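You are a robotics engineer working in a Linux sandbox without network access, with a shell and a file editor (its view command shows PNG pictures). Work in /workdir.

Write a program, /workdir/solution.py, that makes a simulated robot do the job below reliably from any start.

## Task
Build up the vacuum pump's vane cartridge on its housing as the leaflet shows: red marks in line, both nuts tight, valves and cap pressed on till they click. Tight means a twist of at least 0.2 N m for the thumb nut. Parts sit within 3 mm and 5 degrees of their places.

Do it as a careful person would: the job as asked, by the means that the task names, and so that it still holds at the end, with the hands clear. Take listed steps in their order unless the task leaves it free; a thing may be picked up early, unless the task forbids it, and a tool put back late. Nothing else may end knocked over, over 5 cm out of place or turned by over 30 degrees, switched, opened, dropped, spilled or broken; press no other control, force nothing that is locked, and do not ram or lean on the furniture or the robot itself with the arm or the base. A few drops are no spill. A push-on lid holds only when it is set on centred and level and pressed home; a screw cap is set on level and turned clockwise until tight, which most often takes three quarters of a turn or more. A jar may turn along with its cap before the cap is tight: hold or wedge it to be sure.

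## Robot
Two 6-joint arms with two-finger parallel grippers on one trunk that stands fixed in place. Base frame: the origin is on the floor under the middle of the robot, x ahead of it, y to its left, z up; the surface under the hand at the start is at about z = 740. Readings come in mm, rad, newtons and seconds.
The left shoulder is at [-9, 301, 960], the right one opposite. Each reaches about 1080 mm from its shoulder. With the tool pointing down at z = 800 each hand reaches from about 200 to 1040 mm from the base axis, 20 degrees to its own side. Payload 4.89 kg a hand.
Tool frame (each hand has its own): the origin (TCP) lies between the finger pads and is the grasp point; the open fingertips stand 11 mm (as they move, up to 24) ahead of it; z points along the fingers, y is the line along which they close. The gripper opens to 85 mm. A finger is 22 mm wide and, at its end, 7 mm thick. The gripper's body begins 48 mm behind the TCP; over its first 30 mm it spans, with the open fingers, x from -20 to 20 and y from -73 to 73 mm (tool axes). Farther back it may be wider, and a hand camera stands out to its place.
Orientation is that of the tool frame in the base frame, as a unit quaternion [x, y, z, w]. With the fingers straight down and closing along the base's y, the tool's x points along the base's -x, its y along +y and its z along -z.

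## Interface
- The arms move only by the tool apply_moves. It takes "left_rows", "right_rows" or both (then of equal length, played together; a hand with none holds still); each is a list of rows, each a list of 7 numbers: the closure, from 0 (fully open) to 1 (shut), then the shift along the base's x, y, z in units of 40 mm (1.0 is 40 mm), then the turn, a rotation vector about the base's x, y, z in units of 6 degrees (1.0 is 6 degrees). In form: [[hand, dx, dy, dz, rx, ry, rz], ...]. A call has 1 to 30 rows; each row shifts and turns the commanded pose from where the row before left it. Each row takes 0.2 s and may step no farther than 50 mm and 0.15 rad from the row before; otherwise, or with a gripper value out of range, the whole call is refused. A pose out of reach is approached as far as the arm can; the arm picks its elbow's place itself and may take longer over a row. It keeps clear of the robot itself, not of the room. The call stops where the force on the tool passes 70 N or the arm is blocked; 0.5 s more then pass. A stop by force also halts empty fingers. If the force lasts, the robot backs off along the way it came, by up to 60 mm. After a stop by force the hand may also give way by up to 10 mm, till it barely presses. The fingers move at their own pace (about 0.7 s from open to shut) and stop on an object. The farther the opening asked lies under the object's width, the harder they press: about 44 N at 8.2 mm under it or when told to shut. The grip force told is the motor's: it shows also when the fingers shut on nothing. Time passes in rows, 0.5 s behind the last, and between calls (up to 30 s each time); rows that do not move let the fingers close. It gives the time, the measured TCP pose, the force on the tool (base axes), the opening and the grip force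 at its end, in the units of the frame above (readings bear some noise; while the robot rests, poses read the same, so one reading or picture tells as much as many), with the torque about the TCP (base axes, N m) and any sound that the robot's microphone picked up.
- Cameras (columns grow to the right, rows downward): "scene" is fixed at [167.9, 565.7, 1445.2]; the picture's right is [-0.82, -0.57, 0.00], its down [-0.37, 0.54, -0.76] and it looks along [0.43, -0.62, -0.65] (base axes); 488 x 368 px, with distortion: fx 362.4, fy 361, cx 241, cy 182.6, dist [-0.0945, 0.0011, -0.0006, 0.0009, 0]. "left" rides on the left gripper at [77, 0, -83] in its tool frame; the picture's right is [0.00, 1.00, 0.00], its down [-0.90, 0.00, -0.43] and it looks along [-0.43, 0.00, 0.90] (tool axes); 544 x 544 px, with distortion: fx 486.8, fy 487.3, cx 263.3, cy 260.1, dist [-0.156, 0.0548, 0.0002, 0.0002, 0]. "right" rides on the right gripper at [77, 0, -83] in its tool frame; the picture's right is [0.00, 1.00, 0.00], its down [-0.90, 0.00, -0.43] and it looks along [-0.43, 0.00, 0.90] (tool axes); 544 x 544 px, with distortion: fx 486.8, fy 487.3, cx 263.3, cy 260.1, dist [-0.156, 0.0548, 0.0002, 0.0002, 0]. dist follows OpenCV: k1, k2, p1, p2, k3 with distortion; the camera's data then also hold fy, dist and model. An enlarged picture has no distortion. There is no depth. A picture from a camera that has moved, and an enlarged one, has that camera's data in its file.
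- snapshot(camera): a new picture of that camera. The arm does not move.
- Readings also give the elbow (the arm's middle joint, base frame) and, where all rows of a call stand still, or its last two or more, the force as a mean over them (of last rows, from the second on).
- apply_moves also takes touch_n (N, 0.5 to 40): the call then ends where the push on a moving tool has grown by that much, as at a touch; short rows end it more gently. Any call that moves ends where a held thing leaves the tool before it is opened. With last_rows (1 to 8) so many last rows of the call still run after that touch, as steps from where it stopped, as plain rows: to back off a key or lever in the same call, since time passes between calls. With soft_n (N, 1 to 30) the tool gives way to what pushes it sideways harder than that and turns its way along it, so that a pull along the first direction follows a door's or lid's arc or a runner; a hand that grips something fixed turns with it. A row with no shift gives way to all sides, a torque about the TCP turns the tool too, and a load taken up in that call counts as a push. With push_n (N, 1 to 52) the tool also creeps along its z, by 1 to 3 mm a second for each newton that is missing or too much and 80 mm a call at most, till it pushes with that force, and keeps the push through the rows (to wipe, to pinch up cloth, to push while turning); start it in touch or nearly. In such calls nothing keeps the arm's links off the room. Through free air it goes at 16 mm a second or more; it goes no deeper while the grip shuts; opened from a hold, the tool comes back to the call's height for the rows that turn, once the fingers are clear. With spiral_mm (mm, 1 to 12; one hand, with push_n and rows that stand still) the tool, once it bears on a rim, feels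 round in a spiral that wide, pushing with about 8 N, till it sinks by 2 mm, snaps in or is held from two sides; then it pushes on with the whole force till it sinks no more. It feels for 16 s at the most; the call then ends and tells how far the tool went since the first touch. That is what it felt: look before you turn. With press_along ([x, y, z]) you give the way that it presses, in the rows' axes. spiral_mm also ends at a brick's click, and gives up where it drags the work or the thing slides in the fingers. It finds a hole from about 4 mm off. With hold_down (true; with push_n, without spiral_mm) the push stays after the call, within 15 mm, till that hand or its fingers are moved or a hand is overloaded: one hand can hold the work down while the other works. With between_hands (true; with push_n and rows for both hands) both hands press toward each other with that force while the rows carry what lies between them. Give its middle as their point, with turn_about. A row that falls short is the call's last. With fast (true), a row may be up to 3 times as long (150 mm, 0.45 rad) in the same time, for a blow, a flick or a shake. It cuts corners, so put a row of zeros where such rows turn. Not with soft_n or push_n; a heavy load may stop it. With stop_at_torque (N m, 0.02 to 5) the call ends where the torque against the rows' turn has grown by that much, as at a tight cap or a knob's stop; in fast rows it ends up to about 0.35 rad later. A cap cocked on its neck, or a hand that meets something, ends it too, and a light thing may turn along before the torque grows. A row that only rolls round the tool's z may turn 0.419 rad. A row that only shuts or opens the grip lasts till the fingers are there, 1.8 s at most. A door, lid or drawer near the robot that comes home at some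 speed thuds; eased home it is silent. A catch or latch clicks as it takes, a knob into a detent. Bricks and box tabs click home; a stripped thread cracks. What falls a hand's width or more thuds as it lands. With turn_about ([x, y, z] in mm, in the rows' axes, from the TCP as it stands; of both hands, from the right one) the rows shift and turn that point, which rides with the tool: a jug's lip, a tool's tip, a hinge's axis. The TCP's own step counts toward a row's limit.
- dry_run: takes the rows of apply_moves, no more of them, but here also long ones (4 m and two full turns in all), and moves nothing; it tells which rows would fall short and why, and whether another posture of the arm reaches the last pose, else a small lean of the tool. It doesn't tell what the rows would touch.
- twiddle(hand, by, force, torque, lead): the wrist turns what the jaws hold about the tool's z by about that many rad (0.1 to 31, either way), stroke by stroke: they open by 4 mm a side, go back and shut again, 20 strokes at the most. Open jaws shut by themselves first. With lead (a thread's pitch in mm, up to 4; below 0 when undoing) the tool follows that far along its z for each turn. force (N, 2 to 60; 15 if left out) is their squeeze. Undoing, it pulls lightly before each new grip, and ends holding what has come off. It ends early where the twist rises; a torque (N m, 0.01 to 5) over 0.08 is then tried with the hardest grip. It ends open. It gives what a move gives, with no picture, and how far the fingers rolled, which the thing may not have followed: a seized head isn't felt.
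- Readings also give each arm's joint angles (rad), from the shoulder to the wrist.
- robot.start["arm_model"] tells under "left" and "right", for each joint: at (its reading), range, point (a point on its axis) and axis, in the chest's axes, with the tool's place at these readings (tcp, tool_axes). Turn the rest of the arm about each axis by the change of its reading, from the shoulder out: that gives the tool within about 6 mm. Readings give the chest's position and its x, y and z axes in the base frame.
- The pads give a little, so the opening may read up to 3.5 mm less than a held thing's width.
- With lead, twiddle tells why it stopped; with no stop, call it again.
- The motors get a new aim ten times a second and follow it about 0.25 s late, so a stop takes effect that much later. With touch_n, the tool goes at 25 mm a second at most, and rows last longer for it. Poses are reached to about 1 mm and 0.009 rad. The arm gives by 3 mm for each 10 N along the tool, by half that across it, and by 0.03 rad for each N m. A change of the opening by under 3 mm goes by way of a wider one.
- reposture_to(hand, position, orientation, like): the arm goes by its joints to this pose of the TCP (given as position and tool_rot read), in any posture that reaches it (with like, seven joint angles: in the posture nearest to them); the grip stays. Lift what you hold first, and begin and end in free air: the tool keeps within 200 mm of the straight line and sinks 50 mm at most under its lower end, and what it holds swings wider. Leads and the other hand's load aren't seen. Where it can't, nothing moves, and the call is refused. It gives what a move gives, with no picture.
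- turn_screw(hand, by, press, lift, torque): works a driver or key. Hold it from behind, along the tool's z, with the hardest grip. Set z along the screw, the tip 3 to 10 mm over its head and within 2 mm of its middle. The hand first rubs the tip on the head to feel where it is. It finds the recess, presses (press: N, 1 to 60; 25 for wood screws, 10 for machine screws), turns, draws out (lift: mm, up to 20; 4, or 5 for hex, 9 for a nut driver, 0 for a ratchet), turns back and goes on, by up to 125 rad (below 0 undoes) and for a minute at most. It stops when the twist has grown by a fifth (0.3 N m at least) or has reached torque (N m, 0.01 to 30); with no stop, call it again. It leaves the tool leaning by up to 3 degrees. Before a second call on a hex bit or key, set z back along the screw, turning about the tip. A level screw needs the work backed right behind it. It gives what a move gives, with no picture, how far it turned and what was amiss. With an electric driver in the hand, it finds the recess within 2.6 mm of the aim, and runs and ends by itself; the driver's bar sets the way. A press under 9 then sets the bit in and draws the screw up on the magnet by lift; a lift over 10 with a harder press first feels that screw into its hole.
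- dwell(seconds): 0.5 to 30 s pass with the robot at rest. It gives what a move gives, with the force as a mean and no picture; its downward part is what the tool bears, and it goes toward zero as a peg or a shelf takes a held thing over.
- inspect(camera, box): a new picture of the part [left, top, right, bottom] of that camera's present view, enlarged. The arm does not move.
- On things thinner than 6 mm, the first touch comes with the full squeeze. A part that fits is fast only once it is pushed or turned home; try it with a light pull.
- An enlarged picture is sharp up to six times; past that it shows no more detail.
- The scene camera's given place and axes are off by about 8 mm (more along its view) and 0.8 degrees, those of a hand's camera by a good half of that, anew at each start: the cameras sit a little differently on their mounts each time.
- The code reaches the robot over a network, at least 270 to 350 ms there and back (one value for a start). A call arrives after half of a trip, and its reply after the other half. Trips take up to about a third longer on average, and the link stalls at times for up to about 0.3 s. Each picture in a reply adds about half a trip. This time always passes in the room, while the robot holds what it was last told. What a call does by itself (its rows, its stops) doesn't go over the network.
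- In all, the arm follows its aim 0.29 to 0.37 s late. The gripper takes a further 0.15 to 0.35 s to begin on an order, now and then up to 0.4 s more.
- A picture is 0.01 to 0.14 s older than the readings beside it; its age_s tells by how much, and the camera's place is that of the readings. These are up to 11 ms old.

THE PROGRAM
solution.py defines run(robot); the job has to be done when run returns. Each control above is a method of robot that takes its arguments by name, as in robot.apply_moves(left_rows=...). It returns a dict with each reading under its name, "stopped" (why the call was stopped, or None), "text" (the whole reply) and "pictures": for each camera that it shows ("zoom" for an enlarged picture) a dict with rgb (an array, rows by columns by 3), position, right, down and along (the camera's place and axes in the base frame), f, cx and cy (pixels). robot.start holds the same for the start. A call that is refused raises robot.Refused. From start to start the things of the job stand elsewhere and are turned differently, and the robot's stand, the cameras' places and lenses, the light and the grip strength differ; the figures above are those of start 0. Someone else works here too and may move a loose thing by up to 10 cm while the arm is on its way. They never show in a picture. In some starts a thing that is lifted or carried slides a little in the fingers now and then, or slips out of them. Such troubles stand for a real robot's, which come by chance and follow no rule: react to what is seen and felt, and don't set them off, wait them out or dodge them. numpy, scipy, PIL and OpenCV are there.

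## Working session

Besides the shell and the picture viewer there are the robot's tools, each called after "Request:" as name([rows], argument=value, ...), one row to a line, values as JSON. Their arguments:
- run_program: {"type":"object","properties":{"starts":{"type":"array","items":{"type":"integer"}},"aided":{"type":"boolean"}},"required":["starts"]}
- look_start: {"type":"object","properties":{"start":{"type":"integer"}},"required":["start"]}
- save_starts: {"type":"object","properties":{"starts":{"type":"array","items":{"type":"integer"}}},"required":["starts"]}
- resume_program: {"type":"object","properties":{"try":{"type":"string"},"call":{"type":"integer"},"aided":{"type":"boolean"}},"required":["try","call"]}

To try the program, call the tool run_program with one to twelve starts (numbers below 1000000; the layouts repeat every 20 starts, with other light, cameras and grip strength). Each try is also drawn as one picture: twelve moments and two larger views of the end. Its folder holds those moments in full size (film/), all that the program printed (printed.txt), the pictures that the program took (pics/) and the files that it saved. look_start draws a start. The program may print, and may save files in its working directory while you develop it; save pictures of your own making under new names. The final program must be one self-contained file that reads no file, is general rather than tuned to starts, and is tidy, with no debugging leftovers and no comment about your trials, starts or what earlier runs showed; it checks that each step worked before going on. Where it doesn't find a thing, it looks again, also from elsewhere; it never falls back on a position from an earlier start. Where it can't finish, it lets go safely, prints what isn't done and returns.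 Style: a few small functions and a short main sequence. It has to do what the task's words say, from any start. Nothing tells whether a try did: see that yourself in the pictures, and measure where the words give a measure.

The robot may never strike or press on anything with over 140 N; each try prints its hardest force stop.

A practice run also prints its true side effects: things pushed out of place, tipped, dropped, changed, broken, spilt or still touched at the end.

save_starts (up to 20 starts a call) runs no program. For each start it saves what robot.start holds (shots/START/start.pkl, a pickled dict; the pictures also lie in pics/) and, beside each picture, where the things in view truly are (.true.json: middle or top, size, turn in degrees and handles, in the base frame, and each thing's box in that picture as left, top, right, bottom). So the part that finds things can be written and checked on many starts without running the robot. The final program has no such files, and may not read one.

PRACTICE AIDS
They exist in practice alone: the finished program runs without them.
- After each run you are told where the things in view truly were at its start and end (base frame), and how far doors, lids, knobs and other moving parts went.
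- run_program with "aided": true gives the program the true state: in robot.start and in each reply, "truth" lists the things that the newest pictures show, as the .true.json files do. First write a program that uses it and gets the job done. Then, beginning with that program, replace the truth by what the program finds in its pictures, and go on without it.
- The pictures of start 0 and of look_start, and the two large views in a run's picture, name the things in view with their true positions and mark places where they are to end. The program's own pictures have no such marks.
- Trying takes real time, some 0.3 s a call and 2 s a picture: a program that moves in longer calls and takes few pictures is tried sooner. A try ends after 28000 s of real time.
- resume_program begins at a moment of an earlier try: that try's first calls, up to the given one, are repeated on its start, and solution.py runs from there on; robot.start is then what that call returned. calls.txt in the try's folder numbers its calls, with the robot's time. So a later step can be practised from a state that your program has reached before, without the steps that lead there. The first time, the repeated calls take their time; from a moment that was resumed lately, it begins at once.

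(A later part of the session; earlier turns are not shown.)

Request:
run_program(starts=[160,1015,1016,182,185,186,187,188,190,191,193,199])

```text
start 160: the program ran to its end; ended at 1325 s after 485 calls; force stops 0; side effects: none; picture: runs/022_start160/film.png
truly, at the start (base frame, mm): shaft seal middle [790.0, -171.0, 744.0], turned 15.0 degrees; tall rotor middle [780.0, -56.0, 752.0], turned -8.0 degrees; tall stator middle [534.0, 112.0, 752.0], turned -99.0 degrees; tall vane middle [728.0, -206.0, 764.0], turned -90.0 degrees; tall vane middle [728.0, -242.0, 764.0], turned -90.0 degrees; short rotor middle [660.0, 210.0, 748.0], turned -47.0 degrees; short stator middle [565.0, 302.0, 748.0], turned -32.0 degrees; short vane middle [629.0, -102.0, 748.0], turned -17.0 degrees; short vane middle [653.0, -1.0, 748.0], turned 47.0 degrees; middle plate middle [658.0, 77.0, 745.0], turned 112.0 degrees; end cover middle [544.0, -347.0, 749.0], turned 80.0 degrees; dowel pin middle [764.0, -224.0, 794.0], turned -90.0 degrees; spacer collar middle [575.0, -249.0, 745.0], turned -172.0 degrees; dowel pin middle [764.0, -296.0, 794.0], turned -90.0 degrees; spacer collar middle [508.0, -437.0, 745.0], turned 32.0 degrees; thumb nut middle [501.0, -75.0, 747.0], turned -77.0 degrees
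truly, at the end (base frame, mm): tall stator middle [716.0, -60.0, 792.0], turned -90.0 degrees; short stator middle [716.0, -60.0, 822.0], turned -90.0 degrees; middle plate middle [716.0, -60.0, 809.0], turned -90.0 degrees; end cover middle [716.0, -60.0, 839.0], turned -90.0 degrees; dowel pin middle [696.0, -34.0, 810.0], turned -70.0 degrees; spacer collar middle [716.0, -97.0, 847.0], turned -128.0 degrees; dowel pin middle [695.0, -86.0, 810.0], turned -80.0 degrees; spacer collar middle [716.0, -22.0, 847.0], turned 43.0 degrees; thumb nut middle [716.0, -97.0, 859.0], turned 167.0 degrees; exhaust valve middle [735.0, -77.0, 848.0], turned -40.0 degrees; thumb nut middle [716.0, -23.0, 859.0], turned 99.0 degrees; exhaust valve middle [735.0, -43.0, 848.0], turned 35.0 degrees; bearing cap middle [716.0, -60.0, 848.0], turned 117.0 degrees; spreader disc middle [576.0, 400.0, 745.0], turned -90.0 degrees; brass strainer middle [576.0, 495.0, 745.0], turned -90.0 degrees; paper cartridge middle [676.0, 400.0, 766.0], turned -90.0 degrees
ing cap True [-0.05 -0.    0.36] 0.00 0.94 [v44]
c443 1236s rotor [-0.24 -0.23] -0.00 
c443 1236s == step 18 exhaust valve 
c445 1240s plan (7, 7, 7, 12) [ 512.37 -146.71  739.16] -0.00 right plain direct 
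c447 1243s look exhaust valve 12 right [ 512.37 -146.71  739.16] [0.21 0.51 0.  ] 0.92 [v45]
c450 1248s gripped 13.40 free 0 room 6.00 grip [ 7.  -0.  30.2] 0 27.00 slip [0.31 0.29 0.14] 
c456 1259s off by [ 0.47  0.21 -0.32] [ 0.33 -0.24  0.03] 
c457 1261s lowered 0.70 
c458 1263s   ! apply_moves  [('heard', 'snap')] 
c458 1263s pressed 22 871.10 True 
c462 1269s check exhaust valve True [-0.11  0.11 -0.07] 0.00 0.90 [v46]
c462 1269s rotor [-0.24 -0.23] -0.00 
c462 1269s == step 19 exhaust valve 
c464 1274s plan (7, 7, 7, 12) [ 619.99 -433.59  739.16] -0.00 right plain direct 
c466 1278s look exhaust valve 12 right [ 619.99 -433.59  739.16] [-0.04  0.68  0.  ] 0.94 [v47]
c471 1285s gripped 14.20 free 0 room 5.65 grip [ 7.  -0.  30.2] 0 27.00 slip [0.55 0.12 0.75] 
c476 1295s off by [ 0.58 -0.28 -0.09] [-0.    0.11  0.12] 
c477 1297s lowered 5.80 
c478 1304s wiggled [-0.26  0.14  4.9 ] [-0.12  0.22  0.12] 
c479 1311s wiggled [0.24 0.04 1.3 ] [-0.13  0.34  0.12] 
c480 1313s   ! apply_moves  [('heard', 'snap')] 
c480 1313s pressed 22 872.30 True 
c484 1320s check exhaust valve True [-0.01  0.12  0.36] 0.00 0.83 [v48]
c484 1320s rotor [-0.24 -0.23] -0.00 
c485 1324s cpu 27.34 
............................................................................................................................................................................................................................................................................................................................................................................................................................................................................................................................................................................................................................................................................................................................................................................................................................................................................................................................................................................................................................................................................................................................................

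start 1015: the program ran to its end; ended at 1265 s after 421 calls; force stops 0; side effects: none; picture: runs/022_start1015/film.png
truly, at the start (base frame, mm): shaft seal middle [765.0, 15.0, 744.0], turned -20.0 degrees; tall rotor middle [614.0, 44.0, 752.0], turned 30.0 degrees; tall stator middle [696.0, 305.0, 752.0], turned 106.0 degrees; tall vane middle [828.0, -206.0, 764.0], turned -90.0 degrees; tall vane middle [828.0, -242.0, 764.0], turned -90.0 degrees; short rotor middle [516.0, 121.0, 748.0], turned 133.0 degrees; short stator middle [741.0, 175.0, 748.0], turned -38.0 degrees; short vane middle [762.0, -40.0, 748.0], turned -95.0 degrees; short vane middle [902.0, -366.0, 748.0], turned -77.0 degrees; middle plate middle [858.0, 61.0, 745.0], turned -78.0 degrees; end cover middle [646.0, -59.0, 749.0], turned -162.0 degrees; dowel pin middle [864.0, -224.0, 794.0], turned -90.0 degrees; spacer collar middle [958.0, -324.0, 745.0], turned 30.0 degrees; dowel pin middle [864.0, -296.0, 794.0], turned -90.0 degrees; spacer collar middle [724.0, -213.0, 745.0], turned 174.0 degrees; thumb nut middle [784.0, -371.0, 747.0], turned -28.0 degrees
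truly, at the end (base frame, mm): tall stator middle [816.0, -60.0, 792.0], turned -90.0 degrees; short stator middle [816.0, -59.0, 822.0], turned -90.0 degrees; short vane middle [816.0, -74.0, 822.0], turned 91.0 degrees; middle plate middle [816.0, -59.0, 809.0], turned -90.0 degrees; end cover middle [816.0, -59.0, 839.0], turned -90.0 degrees; dowel pin middle [795.0, -34.0, 810.0], turned -70.0 degrees; spacer collar middle [816.0, -23.0, 847.0], turned 3.0 degrees; dowel pin middle [795.0, -86.0, 810.0], turned -80.0 degrees; spacer collar middle [815.0, -97.0, 847.0], turned 172.0 degrees; thumb nut middle [816.0, -23.0, 859.0], turned -42.0 degrees; exhaust valve middle [835.0, -42.0, 848.0], turned 112.0 degrees; thumb nut middle [816.0, -97.0, 859.0], turned 160.0 degrees; exhaust valve middle [835.0, -76.0, 848.0], turned 41.0 degrees; bearing cap middle [816.0, -59.0, 848.0], turned -152.0 degrees; spreader disc middle [676.0, 400.0, 745.0], turned -90.0 degrees; brass strainer middle [676.0, 495.0, 745.0], turned -90.0 degrees
red 1.10 
c381 1167s   ! apply_moves  [('heard', 'snap')] 
c381 1167s pressed 22 869.50 True 
c385 1176s check bearing cap True [-0.03 -0.42  0.27] 0.00 0.94 [v41]
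c385 1176s rotor [-0.34 -0.56] 0.63 
c385 1176s == step 18 exhaust valve 
c387 1183s plan (7, 7, 7, 12) [ 793.72 -141.24  739.87] -0.00 right plain direct 
c389 1188s look exhaust valve 12 right [ 793.72 -141.24  739.87] [-0.41  0.45  0.  ] 0.95 [v42]
c393 1195s gripped 14.00 free 10 room 2.84 grip [-7.   0.  30.2] 0 27.00 slip [-0.16 -0.67  0.14] 
c397 1205s off by [-0.4  -0.01  0.18] [-0.46 -0.09 -0.06] 
c398 1207s lowered 0.80 
c399 1209s   ! apply_moves  [('heard', 'snap')] 
c399 1209s pressed 22 871.60 True 
c403 1220s check exhaust valve True [-0.38 -0.1  -0.29] 0.00 0.92 [v43]
c403 1220s rotor [-0.34 -0.56] 0.63 
c403 1220s == step 19 exhaust valve 
c405 1226s plan (7, 7, 7, 12) [883.32 -60.87 739.87] -0.00 right plain direct 
c407 1232s look exhaust valve 12 right [883.32 -60.87 739.87] [0.61 0.37 0.  ] 0.99 [v44]
c411 1241s gripped 14.10 free 0 room 3.20 grip [ 5.44  0.   30.2 ] 0 27.00 slip [-0.27 -0.13  0.23] 
c414 1248s off by [-0.26 -0.23  0.31] [ 0.11  0.11 -0.02] 
c415 1250s lowered -0.10 
c416 1252s   ! apply_moves  [('heard', 'snap')] 
c416 1252s pressed 22 871.60 True 
c420 1259s check exhaust valve True [-0.06 -0.07 -0.13] 0.00 0.97 [v45]
c420 1259s rotor [-0.34 -0.56] 0.63 
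c421 1264s cpu 36.31 
............................................................................................................................................................................................................................................................................................................................................................................................................................................................................................................................................................................................................................................................................................................................................................................................................................................................................................................................................................................................................................................................................................................................................

start 1016: the program ran to its end; ended at 744 s after 347 calls; force stops 0; side effects: none; picture: runs/022_start1016/film.png
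truly, at the start (base frame, mm): shaft seal middle [596.0, -224.0, 744.0], turned -13.0 degrees; tall rotor middle [776.0, 227.0, 752.0], turned 18.0 degrees; tall stator middle [690.0, -123.0, 752.0], turned -69.0 degrees; tall vane middle [828.0, -206.0, 764.0], turned -90.0 degrees; tall vane middle [828.0, -242.0, 764.0], turned -90.0 degrees; short rotor middle [571.0, 30.0, 748.0], turned -85.0 degrees; short stator middle [660.0, 134.0, 748.0], turned -118.0 degrees; short vane middle [662.0, -222.0, 748.0], turned 155.0 degrees; short vane middle [898.0, -128.0, 748.0], turned 6.0 degrees; middle plate middle [779.0, 65.0, 745.0], turned 77.0 degrees; end cover middle [559.0, -98.0, 749.0], turned -124.0 degrees; dowel pin middle [864.0, -224.0, 794.0], turned -90.0 degrees; spacer collar middle [676.0, -260.0, 745.0], turned -167.0 degrees; dowel pin middle [864.0, -296.0, 794.0], turned -90.0 degrees; spacer collar middle [929.0, -355.0, 745.0], turned 162.0 degrees; thumb nut middle [646.0, 44.0, 747.0], turned 140.0 degrees
truly, at the end (base frame, mm): shaft seal middle [816.0, -60.0, 775.0], turned 34.0 degrees; tall rotor middle [835.0, 83.0, 752.0], turned -112.0 degrees; tall stator middle [690.0, -123.0, 752.0], turned -69.0 degrees; tall vane middle [828.0, -206.0, 764.0], turned -90.0 degrees; tall vane middle [828.0, -242.0, 764.0], turned -90.0 degrees; short rotor middle [571.0, 30.0, 748.0], turned -85.0 degrees; short stator middle [660.0, 134.0, 748.0], turned -118.0 degrees; short vane middle [662.0, -222.0, 748.0], turned 155.0 degrees; short vane middle [898.0, -128.0, 748.0], turned 6.0 degrees; middle plate middle [779.0, 65.0, 745.0], turned 77.0 degrees; end cover middle [559.0, -98.0, 749.0], turned -124.0 degrees; dowel pin middle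 [864.0, -224.0, 794.0], turned -90.0 degrees; spacer collar middle [676.0, -260.0, 745.0], turned -167.0 degrees; dowel pin middle [864.0, -296.0, 794.0], turned -90.0 degrees; spacer collar middle [929.0, -355.0, 745.0], turned 162.0 degrees; thumb nut middle [646.0, 44.0, 747.0], turned 140.0 degrees
or [] [v68]
c318 674s search tall rotor [] [] [v69]
c320 678s search tall rotor [] [] [v70]
c322 685s search tall rotor [] [[838.0, 67.0, 745.0]] [v71]
c328 698s postures [(65, 0.74, 0), (4, 0.39, 39)] 
c328 698s colour [0.62, 0.56] 0.62 
c328 698s examined tall rotor [838.48  66.59 744.76] 16.85 23.80 [835.72  82.94 751.66] 0 0.94 [e328] T:[]
c328 698s examined tall rotor [835.72  82.94 751.66] 8 23.80 [835.72  82.94 751.66] 0 0 [e328] T:[]
the tall rotor is no longer there
c328 698s recover [823.5  49.  907.7] 85.10 
c332 705s search tall rotor [] [] [v72]
c333 705s search tall rotor [] [v73]
c336 714s search tall rotor [] [] [v74]
c338 718s search tall rotor [] [] [v75]
c340 725s search tall rotor [] [[838.0, 67.0, 745.0]] [v76]
c346 738s postures [(68, 0.76, 0), (3, 0.38, 37)] 
c346 738s colour [0.59, 0.56] 0.59 
c346 738s examined tall rotor [838.5   66.53 744.76] 16.85 23.80 [835.53  82.92 751.66] 0 0.92 [e346] T:[]
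c346 738s examined tall rotor [835.53  82.92 751.66] 8 23.80 [835.53  82.92 751.66] 0 0 [e346] T:[]
the tall rotor is no longer there
Stopped, as the tall rotor could not be set in its place. Not done: tall rotor, tall stator, tall vane, tall vane, middle plate, short rotor, short stator, short vane, short vane, end cover, dowel pin, dowel pin, spacer collar, spacer collar, thumb nut, thumb nut, bearing cap, exhaust valve, exhaust valve.
c347 744s cpu 57.02 
............................................................................................................................................................................................................................................................................................................................................................................................................................................................................................................................................................................................................................................................................................................................................................................................................................................................................................................................................................................................................................................................................................................................................

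start 182: the program ran to its end; ended at 1535 s after 573 calls; force stops 0; side effects: none; picture: runs/022_start182/film.png
truly, at the start (base frame, mm): shaft seal middle [635.0, -330.0, 744.0], turned -177.0 degrees; tall rotor middle [634.0, -138.0, 752.0], turned 124.0 degrees; tall stator middle [454.0, 95.0, 752.0], turned -83.0 degrees; tall vane middle [728.0, -206.0, 764.0], turned -90.0 degrees; tall vane middle [728.0, -242.0, 764.0], turned -90.0 degrees; short rotor middle [855.0, 257.0, 748.0], turned -50.0 degrees; short stator middle [740.0, 84.0, 748.0], turned -91.0 degrees; short vane middle [653.0, 64.0, 748.0], turned 81.0 degrees; short vane middle [605.0, -23.0, 748.0], turned -131.0 degrees; middle plate middle [629.0, 232.0, 745.0], turned 0.0 degrees; end cover middle [469.0, -216.0, 749.0], turned -52.0 degrees; dowel pin middle [764.0, -224.0, 794.0], turned -90.0 degrees; spacer collar middle [639.0, 77.0, 745.0], turned -7.0 degrees; dowel pin middle [764.0, -296.0, 794.0], turned -90.0 degrees; spacer collar middle [575.0, -174.0, 745.0], turned 142.0 degrees; thumb nut middle [426.0, -22.0, 747.0], turned 149.0 degrees
truly, at the end (base frame, mm): tall stator middle [716.0, -60.0, 792.0], turned -90.0 degrees; short rotor middle [716.0, -59.0, 822.0], turned -91.0 degrees; short stator middle [716.0, -60.0, 822.0], turned -90.0 degrees; middle plate middle [716.0, -59.0, 809.0], turned -90.0 degrees; end cover middle [716.0, -60.0, 839.0], turned -90.0 degrees; dowel pin middle [696.0, -34.0, 810.0], turned -70.0 degrees; spacer collar middle [717.0, -23.0, 847.0], turned -18.0 degrees; dowel pin middle [696.0, -86.0, 810.0], turned -81.0 degrees; spacer collar middle [716.0, -96.0, 847.0], turned 137.0 degrees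; thumb nut middle [716.0, -97.0, 859.0], turned 91.0 degrees; exhaust valve middle [735.0, -77.0, 848.0], turned -132.0 degrees; thumb nut middle [716.0, -23.0, 859.0], turned 143.0 degrees; exhaust valve middle [735.0, -43.0, 848.0], turned 157.0 degrees; bearing cap middle [716.0, -60.0, 848.0], turned -45.0 degrees; spreader disc middle [576.0, 400.0, 745.0], turned -90.0 degrees; paper cartridge middle [676.0, 400.0, 766.0], turned -90.0 degrees
)] 
c533 1453s pressed 22 869.80 True 
c537 1461s check bearing cap True [0.41 0.06 0.15] 0.00 0.96 [v50]
c537 1461s rotor [0.31 0.56] -0.50 
c537 1461s == step 18 exhaust valve 
c539 1465s plan (7, 7, 7, 12) [ 586.86 -244.69  739.72] -0.00 right plain direct 
c541 1468s look exhaust valve 12 right [ 586.86 -244.69  739.72] [0.2  0.15 0.  ] 0.95 [v51]
c544 1473s gripped 14.10 free 0 room 6.00 grip [ 7.   0.  30.2] 0 27.00 slip [-0.18 -0.4   0.78] 
c548 1481s off by [-0.01  0.05 -0.2 ] [ 0.23  0.   -0.02] 
c549 1483s lowered 0.50 
c550 1485s   ! apply_moves  [('heard', 'snap')] 
c550 1485s pressed 22 872.40 True 
c554 1491s check exhaust valve True [ 0.39 -0.11  0.41] 0.00 0.82 [v52]
c554 1491s rotor [0.31 0.56] -0.50 
c554 1491s == step 19 exhaust valve 
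c556 1496s plan (7, 7, 7, 12) [ 914.1  -311.68  739.72] -0.00 right plain direct 
c558 1499s look exhaust valve 12 right [ 914.1  -311.68  739.72] [ 0.2  -0.02  0.  ] 0.97 [v53]
c562 1505s gripped 13.80 free 0 room 6.00 grip [ 7.  -0.  30.2] 0 27.00 slip [-0.45 -0.11  1.08] 
c565 1513s off by [ 0.45 -0.25  0.29] [ 0.   -0.11 -0.25] 
c566 1515s lowered 5.30 
c567 1522s wiggled [ 0.18 -0.27  0.7 ] [ 0.11  0.11 -0.25] 
c568 1524s   ! apply_moves  [('heard', 'snap')] 
c568 1524s pressed 22 872.70 True 
c572 1530s check exhaust valve True [ 0.46  0.13 -0.31] 0.00 0.93 [v54]
c572 1530s rotor [0.31 0.56] -0.50 
c573 1535s cpu 54.31 
............................................................................................................................................................................................................................................................................................................................................................................................................................................................................................................................................................................................................................................................................................................................................................................................................................................................................................................................................................................................................................................................................................................................................

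start 185: the program ran to its end; ended at 1278 s after 443 calls; force stops 0; side effects: none; picture: runs/022_start185/film.png
truly, at the start (base frame, mm): shaft seal middle [625.0, -279.0, 744.0], turned 165.0 degrees; tall rotor middle [519.0, 7.0, 752.0], turned -121.0 degrees; tall stator middle [631.0, 125.0, 752.0], turned -7.0 degrees; tall vane middle [728.0, -206.0, 764.0], turned -90.0 degrees; tall vane middle [728.0, -242.0, 764.0], turned -90.0 degrees; short rotor middle [612.0, -72.0, 748.0], turned 9.0 degrees; short stator middle [440.0, -101.0, 748.0], turned -138.0 degrees; short vane middle [603.0, -442.0, 748.0], turned -41.0 degrees; short vane middle [490.0, -384.0, 748.0], turned -5.0 degrees; middle plate middle [745.0, 113.0, 745.0], turned -75.0 degrees; end cover middle [546.0, -163.0, 749.0], turned 96.0 degrees; dowel pin middle [764.0, -224.0, 794.0], turned -90.0 degrees; spacer collar middle [577.0, -11.0, 745.0], turned -177.0 degrees; dowel pin middle [764.0, -296.0, 794.0], turned -90.0 degrees; spacer collar middle [617.0, -209.0, 745.0], turned 32.0 degrees; thumb nut middle [917.0, -351.0, 747.0], turned -124.0 degrees
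truly, at the end (base frame, mm): tall rotor middle [716.0, -59.0, 792.0], turned -90.0 degrees; tall stator middle [716.0, -59.0, 792.0], turned -90.0 degrees; short stator middle [716.0, -60.0, 822.0], turned -90.0 degrees; middle plate middle [716.0, -60.0, 809.0], turned -90.0 degrees; end cover middle [716.0, -60.0, 839.0], turned -90.0 degrees; dowel pin middle [695.0, -33.0, 810.0], turned -65.0 degrees; spacer collar middle [716.0, -96.0, 847.0], turned 165.0 degrees; dowel pin middle [695.0, -86.0, 810.0], turned -80.0 degrees; spacer collar middle [716.0, -22.0, 847.0], turned 24.0 degrees; thumb nut middle [716.0, -97.0, 859.0], turned -101.0 degrees; exhaust valve middle [735.0, -43.0, 848.0], turned -129.0 degrees; thumb nut middle [716.0, -23.0, 859.0], turned -179.0 degrees; exhaust valve middle [735.0, -77.0, 848.0], turned 106.0 degrees; bearing cap middle [716.0, -60.0, 848.0], turned 157.0 degrees; spreader disc middle [576.0, 400.0, 745.0], turned -90.0 degrees; brass strainer middle [576.0, 495.0, 745.0], turned -90.0 degrees
heck bearing cap True [0.42 0.04 0.19] 0.00 0.94 [v39]
c403 1192s rotor [ 0.26 -0.06] 0.05 
c403 1192s == step 18 exhaust valve 
c405 1196s plan (7, 7, 7, 12) [ 547.64 -359.5   739.61] -0.00 right plain direct 
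c407 1199s look exhaust valve 12 right [ 547.64 -359.5   739.61] [0.63 0.02 0.  ] 0.98 [v40]
c410 1204s gripped 14.10 free 0 room 6.00 grip [ 7.   0.  30.2] 0 27.00 slip [0.26 0.75 0.09] 
c414 1214s off by [ 0.01 -0.2  -0.51] [-0.23 -0.1  -0.09] 
c415 1215s lowered 4.30 
c416 1222s wiggled [-0.04  0.31  0.5 ] [-0.35 -0.21 -0.09] 
c417 1224s   ! apply_moves  [('heard', 'snap')] 
c417 1224s pressed 22 871.60 True 
c421 1230s check exhaust valve True [ 0.6   0.21 -0.14] 0.00 0.95 [v41]
c421 1230s rotor [ 0.26 -0.06] 0.05 
c421 1230s == step 19 exhaust valve 
c423 1235s plan (7, 7, 7, 12) [ 514.28 -278.52  739.61] -0.00 right plain direct 
c425 1238s look exhaust valve 12 right [ 514.28 -278.52  739.61] [0.1 0.2 0. ] 0.95 [v42]
c432 1248s gripped 13.60 free 0 room 6.00 grip [ 7.   0.  30.2] 0 27.00 slip [ 0.27 -0.07  0.89] 
c435 1256s off by [-0.07  0.14 -0.39] [-0.23  0.11  0.07] 
c436 1258s lowered 4.50 
c437 1265s wiggled [0.19 0.08 1.2 ] [-0.23  0.34  0.07] 
c438 1267s   ! apply_moves  [('heard', 'snap')] 
c438 1267s pressed 22 872.80 True 
c442 1273s check exhaust valve True [ 0.31  0.07 -0.11] 0.00 0.91 [v43]
c442 1273s rotor [ 0.26 -0.06] 0.05 
c443 1278s cpu 27.23 
............................................................................................................................................................................................................................................................................................................................................................................................................................................................................................................................................................................................................................................................................................................................................................................................................................................................................................................................................................................................................................................................................................................................................

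start 186: the program ran to its end; ended at 1295 s after 481 calls; force stops 0; side effects: none; picture: runs/022_start186/film.png
truly, at the start (base frame, mm): shaft seal middle [662.0, -268.0, 744.0], turned 11.0 degrees; tall rotor middle [806.0, 231.0, 752.0], turned -76.0 degrees; tall stator middle [498.0, 202.0, 752.0], turned 66.0 degrees; tall vane middle [728.0, -206.0, 764.0], turned -90.0 degrees; tall vane middle [728.0, -242.0, 764.0], turned -90.0 degrees; short rotor middle [623.0, -5.0, 748.0], turned 110.0 degrees; short stator middle [736.0, 308.0, 748.0], turned 8.0 degrees; short vane middle [792.0, -10.0, 748.0], turned 79.0 degrees; short vane middle [556.0, -74.0, 748.0], turned -109.0 degrees; middle plate middle [637.0, 153.0, 745.0], turned 121.0 degrees; end cover middle [502.0, 47.0, 749.0], turned -162.0 degrees; dowel pin middle [764.0, -224.0, 794.0], turned -90.0 degrees; spacer collar middle [583.0, -246.0, 745.0], turned -106.0 degrees; dowel pin middle [764.0, -296.0, 794.0], turned -90.0 degrees; spacer collar middle [582.0, -154.0, 745.0], turned 104.0 degrees; thumb nut middle [605.0, -287.0, 747.0], turned 95.0 degrees
truly, at the end (base frame, mm): tall stator middle [716.0, -60.0, 792.0], turned -90.0 degrees; short rotor middle [716.0, -60.0, 822.0], turned 89.0 degrees; short stator middle [716.0, -60.0, 822.0], turned -90.0 degrees; short vane middle [716.0, -45.0, 822.0], turned 91.0 degrees; short vane middle [716.0, -75.0, 822.0], turned -93.0 degrees; middle plate middle [716.0, -59.0, 809.0], turned -90.0 degrees; end cover middle [716.0, -60.0, 839.0], turned -90.0 degrees; dowel pin middle [695.0, -33.0, 810.0], turned -69.0 degrees; spacer collar middle [716.0, -23.0, 847.0], turned -116.0 degrees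; dowel pin middle [696.0, -85.0, 810.0], turned -79.0 degrees; spacer collar middle [716.0, -97.0, 847.0], turned 94.0 degrees; thumb nut middle [716.0, -97.0, 859.0], turned 76.0 degrees; exhaust valve middle [735.0, -77.0, 848.0], turned 136.0 degrees; thumb nut middle [716.0, -23.0, 859.0], turned 154.0 degrees; exhaust valve middle [735.0, -43.0, 848.0], turned -36.0 degrees; bearing cap middle [716.0, -60.0, 848.0], turned -45.0 degrees
 lowered 1.30 
c441 1218s   ! apply_moves  [('heard', 'snap')] 
c441 1218s pressed 22 867.60 True 
c445 1226s check bearing cap True [ 0.16 -0.14  0.31] 0.00 0.94 [v43]
c445 1226s rotor [-0.09 -0.34] -0.46 
c445 1226s == step 18 exhaust valve 
c447 1231s plan (7, 7, 7, 12) [ 629.98 -104.12  739.5 ] -0.00 right plain direct 
c449 1235s look exhaust valve 12 right [ 629.98 -104.12  739.5 ] [0.16 0.34 0.  ] 0.92 [v44]
c454 1242s gripped 14.00 free 0 room 6.00 grip [ 7.  -0.  30.2] 0 27.00 slip [ 0.49 -0.29  0.31] 
c457 1250s off by [-0.13 -0.52 -0.07] [-0.33  0.24  0.08] 
c458 1252s lowered 0.20 
c459 1254s   ! apply_moves  [('heard', 'snap')] 
c459 1254s pressed 22 870.80 True 
c463 1260s check exhaust valve True [0.31 0.14 0.02] 0.00 0.95 [v45]
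c463 1260s rotor [-0.09 -0.34] -0.46 
c463 1260s == step 19 exhaust valve 
c465 1264s plan (7, 7, 7, 12) [ 623.72 -219.63  739.5 ] -0.00 right plain direct 
c467 1267s look exhaust valve 12 right [ 623.72 -219.63  739.5 ] [0.39 0.07 0.  ] 0.97 [v46]
c470 1272s gripped 13.80 free 0 room 6.00 grip [ 7.   0.  30.2] 0 27.00 slip [ 0.15  0.1  -0.1 ] 
c474 1280s off by [-0.4   0.49  0.23] [ 0.11  0.23 -0.1 ] 
c475 1282s lowered 0.70 
c476 1284s   ! apply_moves  [('heard', 'snap')] 
c476 1284s pressed 22 871.20 True 
c480 1290s check exhaust valve True [0.25 0.04 0.31] 0.00 0.92 [v47]
c480 1290s rotor [-0.09 -0.34] -0.46 
c481 1294s cpu 34.29 
............................................................................................................................................................................................................................................................................................................................................................................................................................................................................................................................................................................................................................................................................................................................................................................................................................................................................................................................................................................................................................................................................................................................................

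start 187: the program ran to its end; ended at 1307 s after 451 calls; force stops 0; side effects: none; picture: runs/022_start187/film.png
truly, at the start (base frame, mm): shaft seal middle [494.0, -38.0, 744.0], turned 122.0 degrees; tall rotor middle [475.0, -147.0, 752.0], turned -75.0 degrees; tall stator middle [602.0, -171.0, 752.0], turned -133.0 degrees; tall vane middle [728.0, -306.0, 764.0], turned -90.0 degrees; tall vane middle [728.0, -342.0, 764.0], turned -90.0 degrees; short rotor middle [843.0, 100.0, 748.0], turned 99.0 degrees; short stator middle [668.0, 6.0, 748.0], turned -108.0 degrees; short vane middle [489.0, -295.0, 748.0], turned 12.0 degrees; short vane middle [813.0, -292.0, 748.0], turned 158.0 degrees; middle plate middle [683.0, 158.0, 745.0], turned 48.0 degrees; end cover middle [465.0, -368.0, 749.0], turned 174.0 degrees; dowel pin middle [764.0, -324.0, 794.0], turned -90.0 degrees; spacer collar middle [786.0, -452.0, 745.0], turned 35.0 degrees; dowel pin middle [764.0, -396.0, 794.0], turned -90.0 degrees; spacer collar middle [754.0, -84.0, 745.0], turned 149.0 degrees; thumb nut middle [729.0, -585.0, 747.0], turned 169.0 degrees
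truly, at the end (base frame, mm): tall stator middle [716.0, -160.0, 792.0], turned -90.0 degrees; short rotor middle [716.0, -159.0, 822.0], turned 89.0 degrees; short stator middle [716.0, -160.0, 822.0], turned -90.0 degrees; middle plate middle [716.0, -160.0, 809.0], turned -90.0 degrees; end cover middle [716.0, -160.0, 839.0], turned -90.0 degrees; dowel pin middle [696.0, -134.0, 810.0], turned -79.0 degrees; spacer collar middle [716.0, -123.0, 847.0], turned 88.0 degrees; dowel pin middle [695.0, -186.0, 810.0], turned -71.0 degrees; spacer collar middle [716.0, -197.0, 847.0], turned 75.0 degrees; thumb nut middle [716.0, -123.0, 859.0], turned -170.0 degrees; exhaust valve middle [735.0, -143.0, 848.0], turned -175.0 degrees; thumb nut middle [716.0, -197.0, 859.0], turned -73.0 degrees; exhaust valve middle [735.0, -177.0, 848.0], turned 4.0 degrees; bearing cap middle [716.0, -160.0, 848.0], turned -130.0 degrees; brass strainer middle [576.0, 395.0, 745.0], turned -90.0 degrees; spreader disc middle [576.0, 300.0, 745.0], turned -90.0 degrees
 1223s lowered 1.10 
c411 1226s   ! apply_moves  [('heard', 'snap')] 
c411 1226s pressed 22 870.00 True 
c415 1234s check bearing cap True [ 0.13  0.01 -0.09] 0.00 0.95 [v41]
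c415 1234s rotor [-0.05  0.24] -1.51 
c415 1234s == step 18 exhaust valve 
c417 1240s plan (7, 7, 7, 12) [ 806.95 -132.29  739.17] -0.00 right plain direct 
c419 1245s look exhaust valve 12 right [ 806.95 -132.29  739.17] [0.16 0.24 0.  ] 0.99 [v42]
c424 1253s gripped 14.00 free 0 room 6.00 grip [ 7.  -0.  30.2] 0 27.00 slip [0.44 0.55 0.53] 
c427 1261s off by [ 0.31 -0.07 -0.32] [-0.   -0.11  0.46] 
c428 1262s lowered 0.50 
c429 1265s   ! apply_moves  [('heard', 'snap')] 
c429 1265s pressed 22 871.20 True 
c433 1271s check exhaust valve True [-0.   -0.01 -0.18] 0.00 0.92 [v43]
c433 1271s rotor [-0.05  0.24] -1.51 
c433 1271s == step 19 exhaust valve 
c435 1275s plan (7, 7, 7, 12) [588.49 -86.15 739.17] -0.00 right plain direct 
c437 1278s look exhaust valve 12 right [588.49 -86.15 739.17] [0.22 0.2  0.  ] 0.94 [v44]
c441 1285s gripped 14.10 free 0 room 6.00 grip [ 7.  -0.  30.2] 0 27.00 slip [-0.35  0.49 -0.67] 
c444 1292s off by [-0.04 -0.35 -0.  ] [0.11 0.   0.16] 
c445 1294s lowered 0.30 
c446 1296s   ! apply_moves  [('heard', 'snap')] 
c446 1296s pressed 22 870.10 True 
c450 1303s check exhaust valve True [-0.06  0.12 -0.17] 0.00 0.89 [v45]
c450 1303s rotor [-0.05  0.24] -1.51 
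c451 1307s cpu 39.54 
............................................................................................................................................................................................................................................................................................................................................................................................................................................................................................................................................................................................................................................................................................................................................................................................................................................................................................................................................................................................................................................................................................................................................

start 188: the program ran to its end; ended at 1223 s after 433 calls; force stops 0; side effects: none; picture: runs/022_start188/film.png
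truly, at the start (base frame, mm): shaft seal middle [531.0, -244.0, 744.0], turned -42.0 degrees; tall rotor middle [903.0, 222.0, 752.0], turned -56.0 degrees; tall stator middle [516.0, 145.0, 752.0], turned -138.0 degrees; tall vane middle [728.0, -206.0, 764.0], turned -90.0 degrees; tall vane middle [728.0, -242.0, 764.0], turned -90.0 degrees; short rotor middle [779.0, -44.0, 748.0], turned -112.0 degrees; short stator middle [672.0, 106.0, 748.0], turned -19.0 degrees; short vane middle [593.0, -135.0, 748.0], turned -91.0 degrees; short vane middle [657.0, -147.0, 748.0], turned -154.0 degrees; middle plate middle [529.0, 259.0, 745.0], turned -7.0 degrees; end cover middle [410.0, -285.0, 749.0], turned -123.0 degrees; dowel pin middle [764.0, -224.0, 794.0], turned -90.0 degrees; spacer collar middle [599.0, -92.0, 745.0], turned 93.0 degrees; dowel pin middle [764.0, -296.0, 794.0], turned -90.0 degrees; spacer collar middle [681.0, -201.0, 745.0], turned 18.0 degrees; thumb nut middle [805.0, -135.0, 747.0], turned 107.0 degrees
truly, at the end (base frame, mm): tall stator middle [716.0, -60.0, 792.0], turned -90.0 degrees; short stator middle [716.0, -60.0, 822.0], turned -90.0 degrees; middle plate middle [716.0, -60.0, 809.0], turned -90.0 degrees; end cover middle [716.0, -60.0, 839.0], turned -90.0 degrees; dowel pin middle [696.0, -34.0, 810.0], turned -69.0 degrees; spacer collar middle [715.0, -23.0, 847.0], turned 73.0 degrees; dowel pin middle [696.0, -86.0, 810.0], turned -80.0 degrees; spacer collar middle [715.0, -97.0, 847.0], turned 25.0 degrees; thumb nut middle [716.0, -97.0, 859.0], turned 83.0 degrees; exhaust valve middle [735.0, -77.0, 848.0], turned 16.0 degrees; thumb nut middle [716.0, -23.0, 859.0], turned -163.0 degrees; exhaust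 valve middle [735.0, -43.0, 848.0], turned 106.0 degrees; bearing cap middle [716.0, -60.0, 848.0], turned -68.0 degrees; spreader disc middle [576.0, 400.0, 745.0], turned -90.0 degrees; paper cartridge middle [676.0, 400.0, 766.0], turned -90.0 degrees; filter lid middle [676.0, 495.0, 754.0], turned 90.0 degrees
wered 1.30 
c394 1149s   ! apply_moves  [('heard', 'snap')] 
c394 1149s pressed 22 867.00 True 
c398 1157s check bearing cap True [ 0.29 -0.19  0.27] 0.00 0.93 [v39]
c398 1157s rotor [ 0.18 -0.01] 1.07 
c398 1157s == step 18 exhaust valve 
c400 1161s plan (7, 7, 7, 12) [ 618.91 -301.41  739.8 ] -0.00 right plain direct 
c402 1164s look exhaust valve 12 right [ 618.91 -301.41  739.8 ] [0.57 0.23 0.  ] 0.94 [v40]
c407 1171s gripped 13.20 free 0 room 6.00 grip [ 7.   0.  30.2] 0 27.00 slip [-0.27 -0.45 -0.39] 
c410 1179s off by [-0.5  -0.06 -0.33] [-0.23 -0.23  0.24] 
c411 1180s lowered 1.40 
c412 1183s   ! apply_moves  [('heard', 'snap')] 
c412 1183s pressed 22 868.40 True 
c416 1188s check exhaust valve True [ 0.13 -0.02 -0.17] 0.00 0.86 [v41]
c416 1188s rotor [ 0.18 -0.01] 1.07 
c416 1188s == step 19 exhaust valve 
c418 1193s plan (7, 7, 7, 12) [ 668.37 -349.88  739.8 ] -0.00 right plain direct 
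c420 1196s look exhaust valve 12 right [ 668.37 -349.88  739.8 ] [0.58 0.38 0.  ] 0.97 [v42]
c423 1201s gripped 13.70 free 0 room 6.00 grip [ 7.   0.  30.2] 0 27.00 slip [ 0.21 -0.26  1.11] 
c426 1208s off by [ 0.04 -0.47  0.11] [-0.11  0.11  0.01] 
c427 1210s lowered 0.70 
c428 1212s   ! apply_moves  [('heard', 'snap')] 
c428 1212s pressed 22 872.80 True 
c432 1219s check exhaust valve True [ 0.27  0.06 -0.08] 0.00 0.88 [v43]
c432 1219s rotor [ 0.18 -0.01] 1.07 
c433 1223s cpu 34.74 
............................................................................................................................................................................................................................................................................................................................................................................................................................................................................................................................................................................................................................................................................................................................................................................................................................................................................................................................................................................................................................................................................................................................................

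start 190: the program ran to its end; ended at 1316 s after 456 calls; force stops 0; side effects: none; picture: runs/022_start190/film.png
truly, at the start (base frame, mm): shaft seal middle [527.0, -207.0, 744.0], turned -173.0 degrees; tall rotor middle [693.0, 107.0, 752.0], turned 15.0 degrees; tall stator middle [850.0, 228.0, 752.0], turned 177.0 degrees; tall vane middle [728.0, -206.0, 764.0], turned -90.0 degrees; tall vane middle [728.0, -242.0, 764.0], turned -90.0 degrees; short rotor middle [696.0, 300.0, 748.0], turned 7.0 degrees; short stator middle [515.0, 79.0, 748.0], turned -117.0 degrees; short vane middle [583.0, -329.0, 748.0], turned -94.0 degrees; short vane middle [524.0, -299.0, 748.0], turned 67.0 degrees; middle plate middle [785.0, 57.0, 745.0], turned -104.0 degrees; end cover middle [545.0, -105.0, 749.0], turned 65.0 degrees; dowel pin middle [764.0, -224.0, 794.0], turned -90.0 degrees; spacer collar middle [553.0, -353.0, 745.0], turned 164.0 degrees; dowel pin middle [764.0, -296.0, 794.0], turned -90.0 degrees; spacer collar middle [662.0, -71.0, 745.0], turned 145.0 degrees; thumb nut middle [786.0, -52.0, 747.0], turned -35.0 degrees
truly, at the end (base frame, mm): tall stator middle [716.0, -59.0, 792.0], turned -90.0 degrees; short rotor middle [716.0, -59.0, 822.0], turned -90.0 degrees; short stator middle [716.0, -60.0, 822.0], turned -90.0 degrees; middle plate middle [716.0, -60.0, 809.0], turned -90.0 degrees; end cover middle [716.0, -60.0, 839.0], turned -90.0 degrees; dowel pin middle [696.0, -34.0, 810.0], turned -70.0 degrees; spacer collar middle [716.0, -22.0, 847.0], turned 174.0 degrees; dowel pin middle [695.0, -86.0, 810.0], turned -80.0 degrees; spacer collar middle [716.0, -96.0, 847.0], turned 143.0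 degrees; thumb nut middle [716.0, -97.0, 859.0], turned -62.0 degrees; exhaust valve middle [735.0, -43.0, 848.0], turned -36.0 degrees; thumb nut middle [716.0, -23.0, 859.0], turned 173.0 degrees; exhaust valve middle [735.0, -77.0, 848.0], turned -6.0 degrees; bearing cap middle [716.0, -60.0, 848.0], turned -87.0 degrees; spreader disc middle [576.0, 400.0, 745.0], turned -90.0 degrees; paper cartridge middle [676.0, 400.0, 766.0], turned -90.0 degrees
(0.0), np.float64(-135.0)) 
c414 1231s look exhaust valve 12 right [ 894.87 -298.18  739.75] [0.78 0.18 0.  ] 0.97 [v43]
c418 1238s gripped 13.70 free 0 room 5.52 grip [ 1.25 -0.   30.07] 12 27.00 slip [-0.13  0.3   0.51] 
c421 1249s lowered -0.19 
c425 1256s plan (7, 7, 7, 12) [581.79 -59.83 739.75] -0.00 right plain direct 
c427 1260s look exhaust valve 12 right [581.79 -59.83 739.75] [0.14 0.11 0.  ] 0.90 [v44]
c430 1265s gripped 14.10 free 0 room 6.00 grip [ 7.  -0.  30.2] 0 27.00 slip [ 0.28 -0.37 -0.95] 
c433 1272s off by [ 0.26 -0.25  0.63] [0.12 0.22 0.1 ] 
c434 1273s lowered 1.20 
c435 1276s   ! apply_moves  [('heard', 'snap')] 
c435 1276s pressed 22 871.00 True 
c439 1282s check exhaust valve True [ 0.02  0.02 -0.4 ] 0.00 0.91 [v45]
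c439 1282s rotor [-0.    0.34] 0.24 
c439 1282s == step 19 exhaust valve 
c441 1286s plan (7, 7, 7, 12) [ 683.79 -222.4   739.75] -0.00 right plain direct 
c443 1289s look exhaust valve 12 right [ 683.79 -222.4   739.75] [0.6  0.48 0.  ] 0.97 [v46]
c446 1294s gripped 13.60 free 0 room 6.00 grip [ 7.   0.  30.2] 0 27.00 slip [-0.34  0.42  0.45] 
c449 1301s off by [-0.27 -0.17  0.41] [-0.23  0.11  0.15] 
c450 1303s lowered 2.00 
c451 1305s   ! apply_moves  [('heard', 'snap')] 
c451 1305s pressed 22 873.30 True 
c455 1311s check exhaust valve True [-0.03  0.07 -0.05] 0.00 0.92 [v47]
c455 1311s rotor [-0.    0.34] 0.24 
c456 1316s cpu 77.96 
............................................................................................................................................................................................................................................................................................................................................................................................................................................................................................................................................................................................................................................................................................................................................................................................................................................................................................................................................................................................................................................................................................................................................

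start 191: the program ran to its end; ended at 1357 s after 469 calls; force stops 0; side effects: none; picture: runs/022_start191/film.png
truly, at the start (base frame, mm): shaft seal middle [538.0, -449.0, 744.0], turned 35.0 degrees; tall rotor middle [796.0, -46.0, 752.0], turned -93.0 degrees; tall stator middle [479.0, -192.0, 752.0], turned -85.0 degrees; tall vane middle [728.0, -256.0, 764.0], turned -90.0 degrees; tall vane middle [728.0, -292.0, 764.0], turned -90.0 degrees; short rotor middle [713.0, 25.0, 748.0], turned -94.0 degrees; short stator middle [539.0, 70.0, 748.0], turned -170.0 degrees; short vane middle [643.0, -43.0, 748.0], turned -37.0 degrees; short vane middle [854.0, -367.0, 748.0], turned 140.0 degrees; middle plate middle [621.0, 195.0, 745.0], turned 120.0 degrees; end cover middle [614.0, -144.0, 749.0], turned 169.0 degrees; dowel pin middle [764.0, -274.0, 794.0], turned -90.0 degrees; spacer collar middle [779.0, -189.0, 745.0], turned -149.0 degrees; dowel pin middle [764.0, -346.0, 794.0], turned -90.0 degrees; spacer collar middle [697.0, -360.0, 745.0], turned -148.0 degrees; thumb nut middle [740.0, -479.0, 747.0], turned -150.0 degrees
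truly, at the end (base frame, mm): tall stator middle [716.0, -110.0, 792.0], turned -90.0 degrees; short rotor middle [716.0, -110.0, 822.0], turned -90.0 degrees; short stator middle [716.0, -110.0, 822.0], turned -90.0 degrees; short vane middle [716.0, -96.0, 822.0], turned -86.0 degrees; middle plate middle [716.0, -110.0, 809.0], turned -90.0 degrees; end cover middle [716.0, -110.0, 839.0], turned -90.0 degrees; dowel pin middle [695.0, -84.0, 810.0], turned -71.0 degrees; spacer collar middle [717.0, -73.0, 847.0], turned -150.0 degrees; dowel pin middle [696.0, -136.0, 810.0], turned -79.0 degrees; spacer collar middle [716.0, -147.0, 847.0], turned -139.0 degrees; thumb nut middle [716.0, -147.0, 859.0], turned -147.0 degrees; exhaust valve middle [735.0, -127.0, 848.0], turned 42.0 degrees; thumb nut middle [716.0, -73.0, 859.0], turned 165.0 degrees; exhaust valve middle [735.0, -93.0, 848.0], turned 50.0 degrees; bearing cap middle [716.0, -110.0, 848.0], turned 0.0 degrees; spreader disc middle [576.0, 350.0, 745.0], turned -90.0 degrees
)] 
c426 1272s pressed 22 865.90 True 
c430 1280s check bearing cap True [ 0.17  0.   -0.09] 0.00 0.94 [v44]
c430 1280s rotor [ 0.06 -0.14] 0.45 
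c430 1280s == step 18 exhaust valve 
c432 1284s plan (7, 7, 7, 12) [ 633.18 -283.17  739.02] -0.00 right plain direct 
c434 1288s look exhaust valve 12 right [ 633.18 -283.17  739.02] [ 0.71 -0.    0.  ] 0.96 [v45]
c441 1298s gripped 14.00 free 0 room 6.00 grip [ 7.   0.  30.2] 0 27.00 slip [0.51 0.66 0.08] 
c444 1305s off by [-0.14 -0.37  0.1 ] [ 0.23  0.   -0.18] 
c445 1306s lowered 4.20 
c446 1313s wiggled [0.06 0.08 0.1 ] [ 0.23 -0.11 -0.18] 
c447 1315s   ! apply_moves  [('heard', 'snap')] 
c447 1315s pressed 22 866.30 True 
c451 1322s check exhaust valve True [-0.01  0.07 -0.39] 0.00 0.87 [v46]
c451 1322s rotor [ 0.06 -0.14] 0.45 
c451 1322s == step 19 exhaust valve 
c453 1326s plan (7, 7, 7, 12) [ 580.13 -206.72  739.02] -0.00 right plain direct 
c455 1329s look exhaust valve 12 right [ 580.13 -206.72  739.02] [0.26 0.21 0.  ] 0.88 [v47]
c459 1335s gripped 14.00 free 0 room 6.00 grip [ 7.  -0.  30.2] 0 27.00 slip [ 0.34  0.27 -0.02] 
c462 1342s off by [-0.38  0.26  0.1 ] [-0.    0.   -0.14] 
c463 1344s lowered 0.80 
c464 1346s   ! apply_moves  [('heard', 'snap')] 
c464 1346s pressed 22 869.40 True 
c468 1352s check exhaust valve True [ 0.09  0.1  -0.43] 0.00 0.87 [v48]
c468 1352s rotor [ 0.06 -0.14] 0.45 
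c469 1357s cpu 49.06 
............................................................................................................................................................................................................................................................................................................................................................................................................................................................................................................................................................................................................................................................................................................................................................................................................................................................................................................................................................................................................................................................................................................................................

start 193: the program ran to its end; ended at 1201 s after 410 calls; force stops 0; side effects: none; picture: runs/022_start193/film.png
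truly, at the start (base frame, mm): shaft seal middle [583.0, -128.0, 744.0], turned 73.0 degrees; tall rotor middle [558.0, 255.0, 752.0], turned 13.0 degrees; tall stator middle [503.0, -17.0, 752.0], turned 5.0 degrees; tall vane middle [728.0, -206.0, 764.0], turned -90.0 degrees; tall vane middle [728.0, -242.0, 764.0], turned -90.0 degrees; short rotor middle [675.0, 295.0, 748.0], turned 104.0 degrees; short stator middle [653.0, 126.0, 748.0], turned -65.0 degrees; short vane middle [701.0, 14.0, 748.0], turned 171.0 degrees; short vane middle [499.0, -404.0, 748.0], turned 157.0 degrees; middle plate middle [779.0, 86.0, 745.0], turned 172.0 degrees; end cover middle [555.0, -211.0, 749.0], turned 92.0 degrees; dowel pin middle [764.0, -224.0, 794.0], turned -90.0 degrees; spacer collar middle [789.0, -21.0, 745.0], turned -177.0 degrees; dowel pin middle [764.0, -296.0, 794.0], turned -90.0 degrees; spacer collar middle [773.0, -125.0, 745.0], turned 77.0 degrees; thumb nut middle [687.0, -344.0, 747.0], turned 7.0 degrees
truly, at the end (base frame, mm): tall stator middle [716.0, -59.0, 792.0], turned -90.0 degrees; short rotor middle [716.0, -60.0, 822.0], turned 90.0 degrees; short stator middle [716.0, -59.0, 822.0], turned -90.0 degrees; short vane middle [717.0, -75.0, 822.0], turned -91.0 degrees; middle plate middle [716.0, -60.0, 809.0], turned -90.0 degrees; end cover middle [716.0, -60.0, 839.0], turned -90.0 degrees; dowel pin middle [696.0, -34.0, 810.0], turned -70.0 degrees; spacer collar middle [716.0, -23.0, 847.0], turned 155.0 degrees; dowel pin middle [696.0, -86.0, 810.0], turned -80.0 degrees; spacer collar middle [716.0, -96.0, 847.0], turned -84.0 degrees; thumb nut middle [716.0, -23.0, 859.0], turned -9.0 degrees; exhaust valve middle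 [735.0, -77.0, 848.0], turned 142.0 degrees; thumb nut middle [716.0, -97.0, 859.0], turned -16.0 degrees; exhaust valve middle [735.0, -43.0, 848.0], turned -12.0 degrees; bearing cap middle [716.0, -60.0, 848.0], turned -102.0 degrees; spreader disc middle [576.0, 400.0, 745.0], turned -90.0 degrees
float64(0.0), np.float64(-135.0)) 
c369 1118s look exhaust valve 12 right [ 702.73 -450.08  739.47] [0.71 0.4  0.  ] 0.96 [v40]
c372 1123s gripped 13.50 free 0 room 6.00 grip [ 1.25  0.   30.07] 12 27.00 slip [-0.03 -0.06  0.49] 
c375 1134s lowered -0.51 
c379 1140s plan (7, 7, 7, 12) [580.65 -60.09 739.47] -0.00 right plain direct 
c381 1144s look exhaust valve 12 right [580.65 -60.09 739.47] [0.29 0.46 0.  ] 0.92 [v41]
c385 1150s gripped 14.20 free 0 room 6.00 grip [ 7.  -0.  30.2] 0 27.00 slip [0.76 0.12 0.33] 
c387 1156s off by [ 0.05 -0.36  0.17] [-0.01 -0.23  0.02] 
c388 1158s lowered 1.40 
c389 1160s   ! apply_moves  [('heard', 'snap')] 
c389 1160s pressed 22 872.50 True 
c393 1166s check exhaust valve True [0.06 0.2  0.27] 0.00 0.88 [v42]
c393 1166s rotor [0.01 0.67] 0.37 
c393 1166s == step 19 exhaust valve 
c395 1170s plan (7, 7, 7, 12) [ 534.26 -131.13  739.47] -0.00 right plain direct 
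c397 1174s look exhaust valve 12 right [ 534.26 -131.13  739.47] [0.17 0.34 0.  ] 0.91 [v43]
c400 1179s gripped 13.20 free 0 room 6.00 grip [ 7.  -0.  30.2] 0 27.00 slip [-0.17 -0.26 -0.57] 
c403 1186s off by [ 0.21  0.53 -0.13] [ 0.12 -0.22  0.1 ] 
c404 1188s lowered 0.70 
c405 1190s   ! apply_moves  [('heard', 'snap')] 
c405 1190s pressed 22 870.50 True 
c409 1196s check exhaust valve True [ 0.23  0.04 -0.05] 0.00 0.89 [v44]
c409 1196s rotor [0.01 0.67] 0.37 
c410 1200s cpu 32.22 
............................................................................................................................................................................................................................................................................................................................................................................................................................................................................................................................................................................................................................................................................................................................................................................................................................................................................................................................................................................................................................................................................................................................................

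start 199: the program ran to its end; ended at 1261 s after 447 calls; force stops 0; side effects: none; picture: runs/022_start199/film.png
truly, at the start (base frame, mm): shaft seal middle [623.0, -274.0, 744.0], turned -107.0 degrees; tall rotor middle [684.0, 23.0, 752.0], turned 159.0 degrees; tall stator middle [450.0, 91.0, 752.0], turned -20.0 degrees; tall vane middle [728.0, -256.0, 764.0], turned -90.0 degrees; tall vane middle [728.0, -292.0, 764.0], turned -90.0 degrees; short rotor middle [684.0, 111.0, 748.0], turned -88.0 degrees; short stator middle [584.0, 36.0, 748.0], turned -172.0 degrees; short vane middle [618.0, -326.0, 748.0], turned -69.0 degrees; short vane middle [757.0, -466.0, 748.0], turned -28.0 degrees; middle plate middle [719.0, 269.0, 745.0], turned 175.0 degrees; end cover middle [615.0, -73.0, 749.0], turned -32.0 degrees; dowel pin middle [764.0, -274.0, 794.0], turned -90.0 degrees; spacer collar middle [445.0, -237.0, 745.0], turned -68.0 degrees; dowel pin middle [764.0, -346.0, 794.0], turned -90.0 degrees; spacer collar middle [564.0, -300.0, 745.0], turned 145.0 degrees; thumb nut middle [446.0, -337.0, 747.0], turned -142.0 degrees
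truly, at the end (base frame, mm): tall stator middle [716.0, -110.0, 792.0], turned -90.0 degrees; short rotor middle [716.0, -110.0, 822.0], turned -89.0 degrees; short stator middle [716.0, -110.0, 822.0], turned -90.0 degrees; middle plate middle [716.0, -110.0, 809.0], turned -90.0 degrees; end cover middle [716.0, -110.0, 839.0], turned -90.0 degrees; dowel pin middle [696.0, -84.0, 810.0], turned -70.0 degrees; spacer collar middle [716.0, -147.0, 847.0], turned -58.0 degrees; dowel pin middle [696.0, -136.0, 810.0], turned -80.0 degrees; spacer collar middle [716.0, -72.0, 847.0], turned 146.0 degrees; thumb nut middle [716.0, -147.0, 859.0], turned -167.0 degrees; exhaust valve middle [735.0, -93.0, 848.0], turned 132.0 degrees; thumb nut middle [716.0, -73.0, 859.0], turned 119.0 degrees; exhaust valve middle [735.0, -127.0, 848.0], turned -43.0 degrees; bearing cap middle [716.0, -110.0, 848.0], turned -123.0 degrees; spreader disc middle [576.0, 350.0, 745.0], turned -90.0 degrees; brass strainer middle [576.0, 445.0, 745.0], turned -90.0 degrees
6s look exhaust valve 12 right [ 594.54 -178.76  739.59] [0.2  0.31 0.  ] 0.82 [v43]
c410 1170s gripped 14.00 free 0 room 6.00 grip [ 7.  -0.  30.2] 0 27.00 slip [ 0.2  -0.39  0.12] 
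c412 1176s off by [-0.15  0.56 -0.19] [ 0.12  0.11 -0.04] 
c413 1178s lowered 0.20 
c414 1180s   ! apply_moves  [('heard', 'snap')] 
c414 1180s pressed 22 870.60 True 
c418 1186s check exhaust valve True [0.03 0.05 0.05] 0.00 0.85 [v44]
c418 1186s rotor [0.26 0.01] 0.53 
c418 1186s == step 19 exhaust valve 
c420 1195s plan (7, 7, 7, 12) [ 732.41 -181.85  739.59] -0.00 right plain (np.float64(0.0), np.float64(-135.0)) 
c422 1208s look exhaust valve 12 right [ 732.41 -181.85  739.59] [0.24 0.38 0.  ] 0.84 [v45]
c425 1213s gripped 14.00 free 0 room 4.78 grip [-4.24 -0.   32.38] 22 27.00 slip [-0.04  0.45 -1.11] 
c428 1224s lowered -0.18 
c432 1231s plan (7, 7, 7, 12) [ 580.41 -110.13  739.59] -0.00 right plain direct 
c434 1235s look exhaust valve 12 right [ 580.41 -110.13  739.59] [ 0.3  -0.15  0.  ] 0.86 [v46]
c438 1242s gripped 14.00 free 0 room 6.00 grip [ 7.  -0.  30.2] 0 27.00 slip [-0.29 -0.13 -0.68] 
c440 1247s off by [-0.12 -0.27 -0.73] [ 0.12 -0.22  0.16] 
c441 1249s lowered 0.20 
c442 1251s   ! apply_moves  [('heard', 'snap')] 
c442 1251s pressed 22 870.00 True 
c446 1257s check exhaust valve True [ 0.29  0.02 -0.1 ] 0.00 0.85 [v47]
c446 1257s rotor [0.26 0.01] 0.53 
c447 1261s cpu 49.65 
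............................................................................................................................................................................................................................................................................................................................................................................................................................................................................................................................................................................................................................................................................................................................................................................................................................................................................................................................................................................................................................................................................................................................................
```

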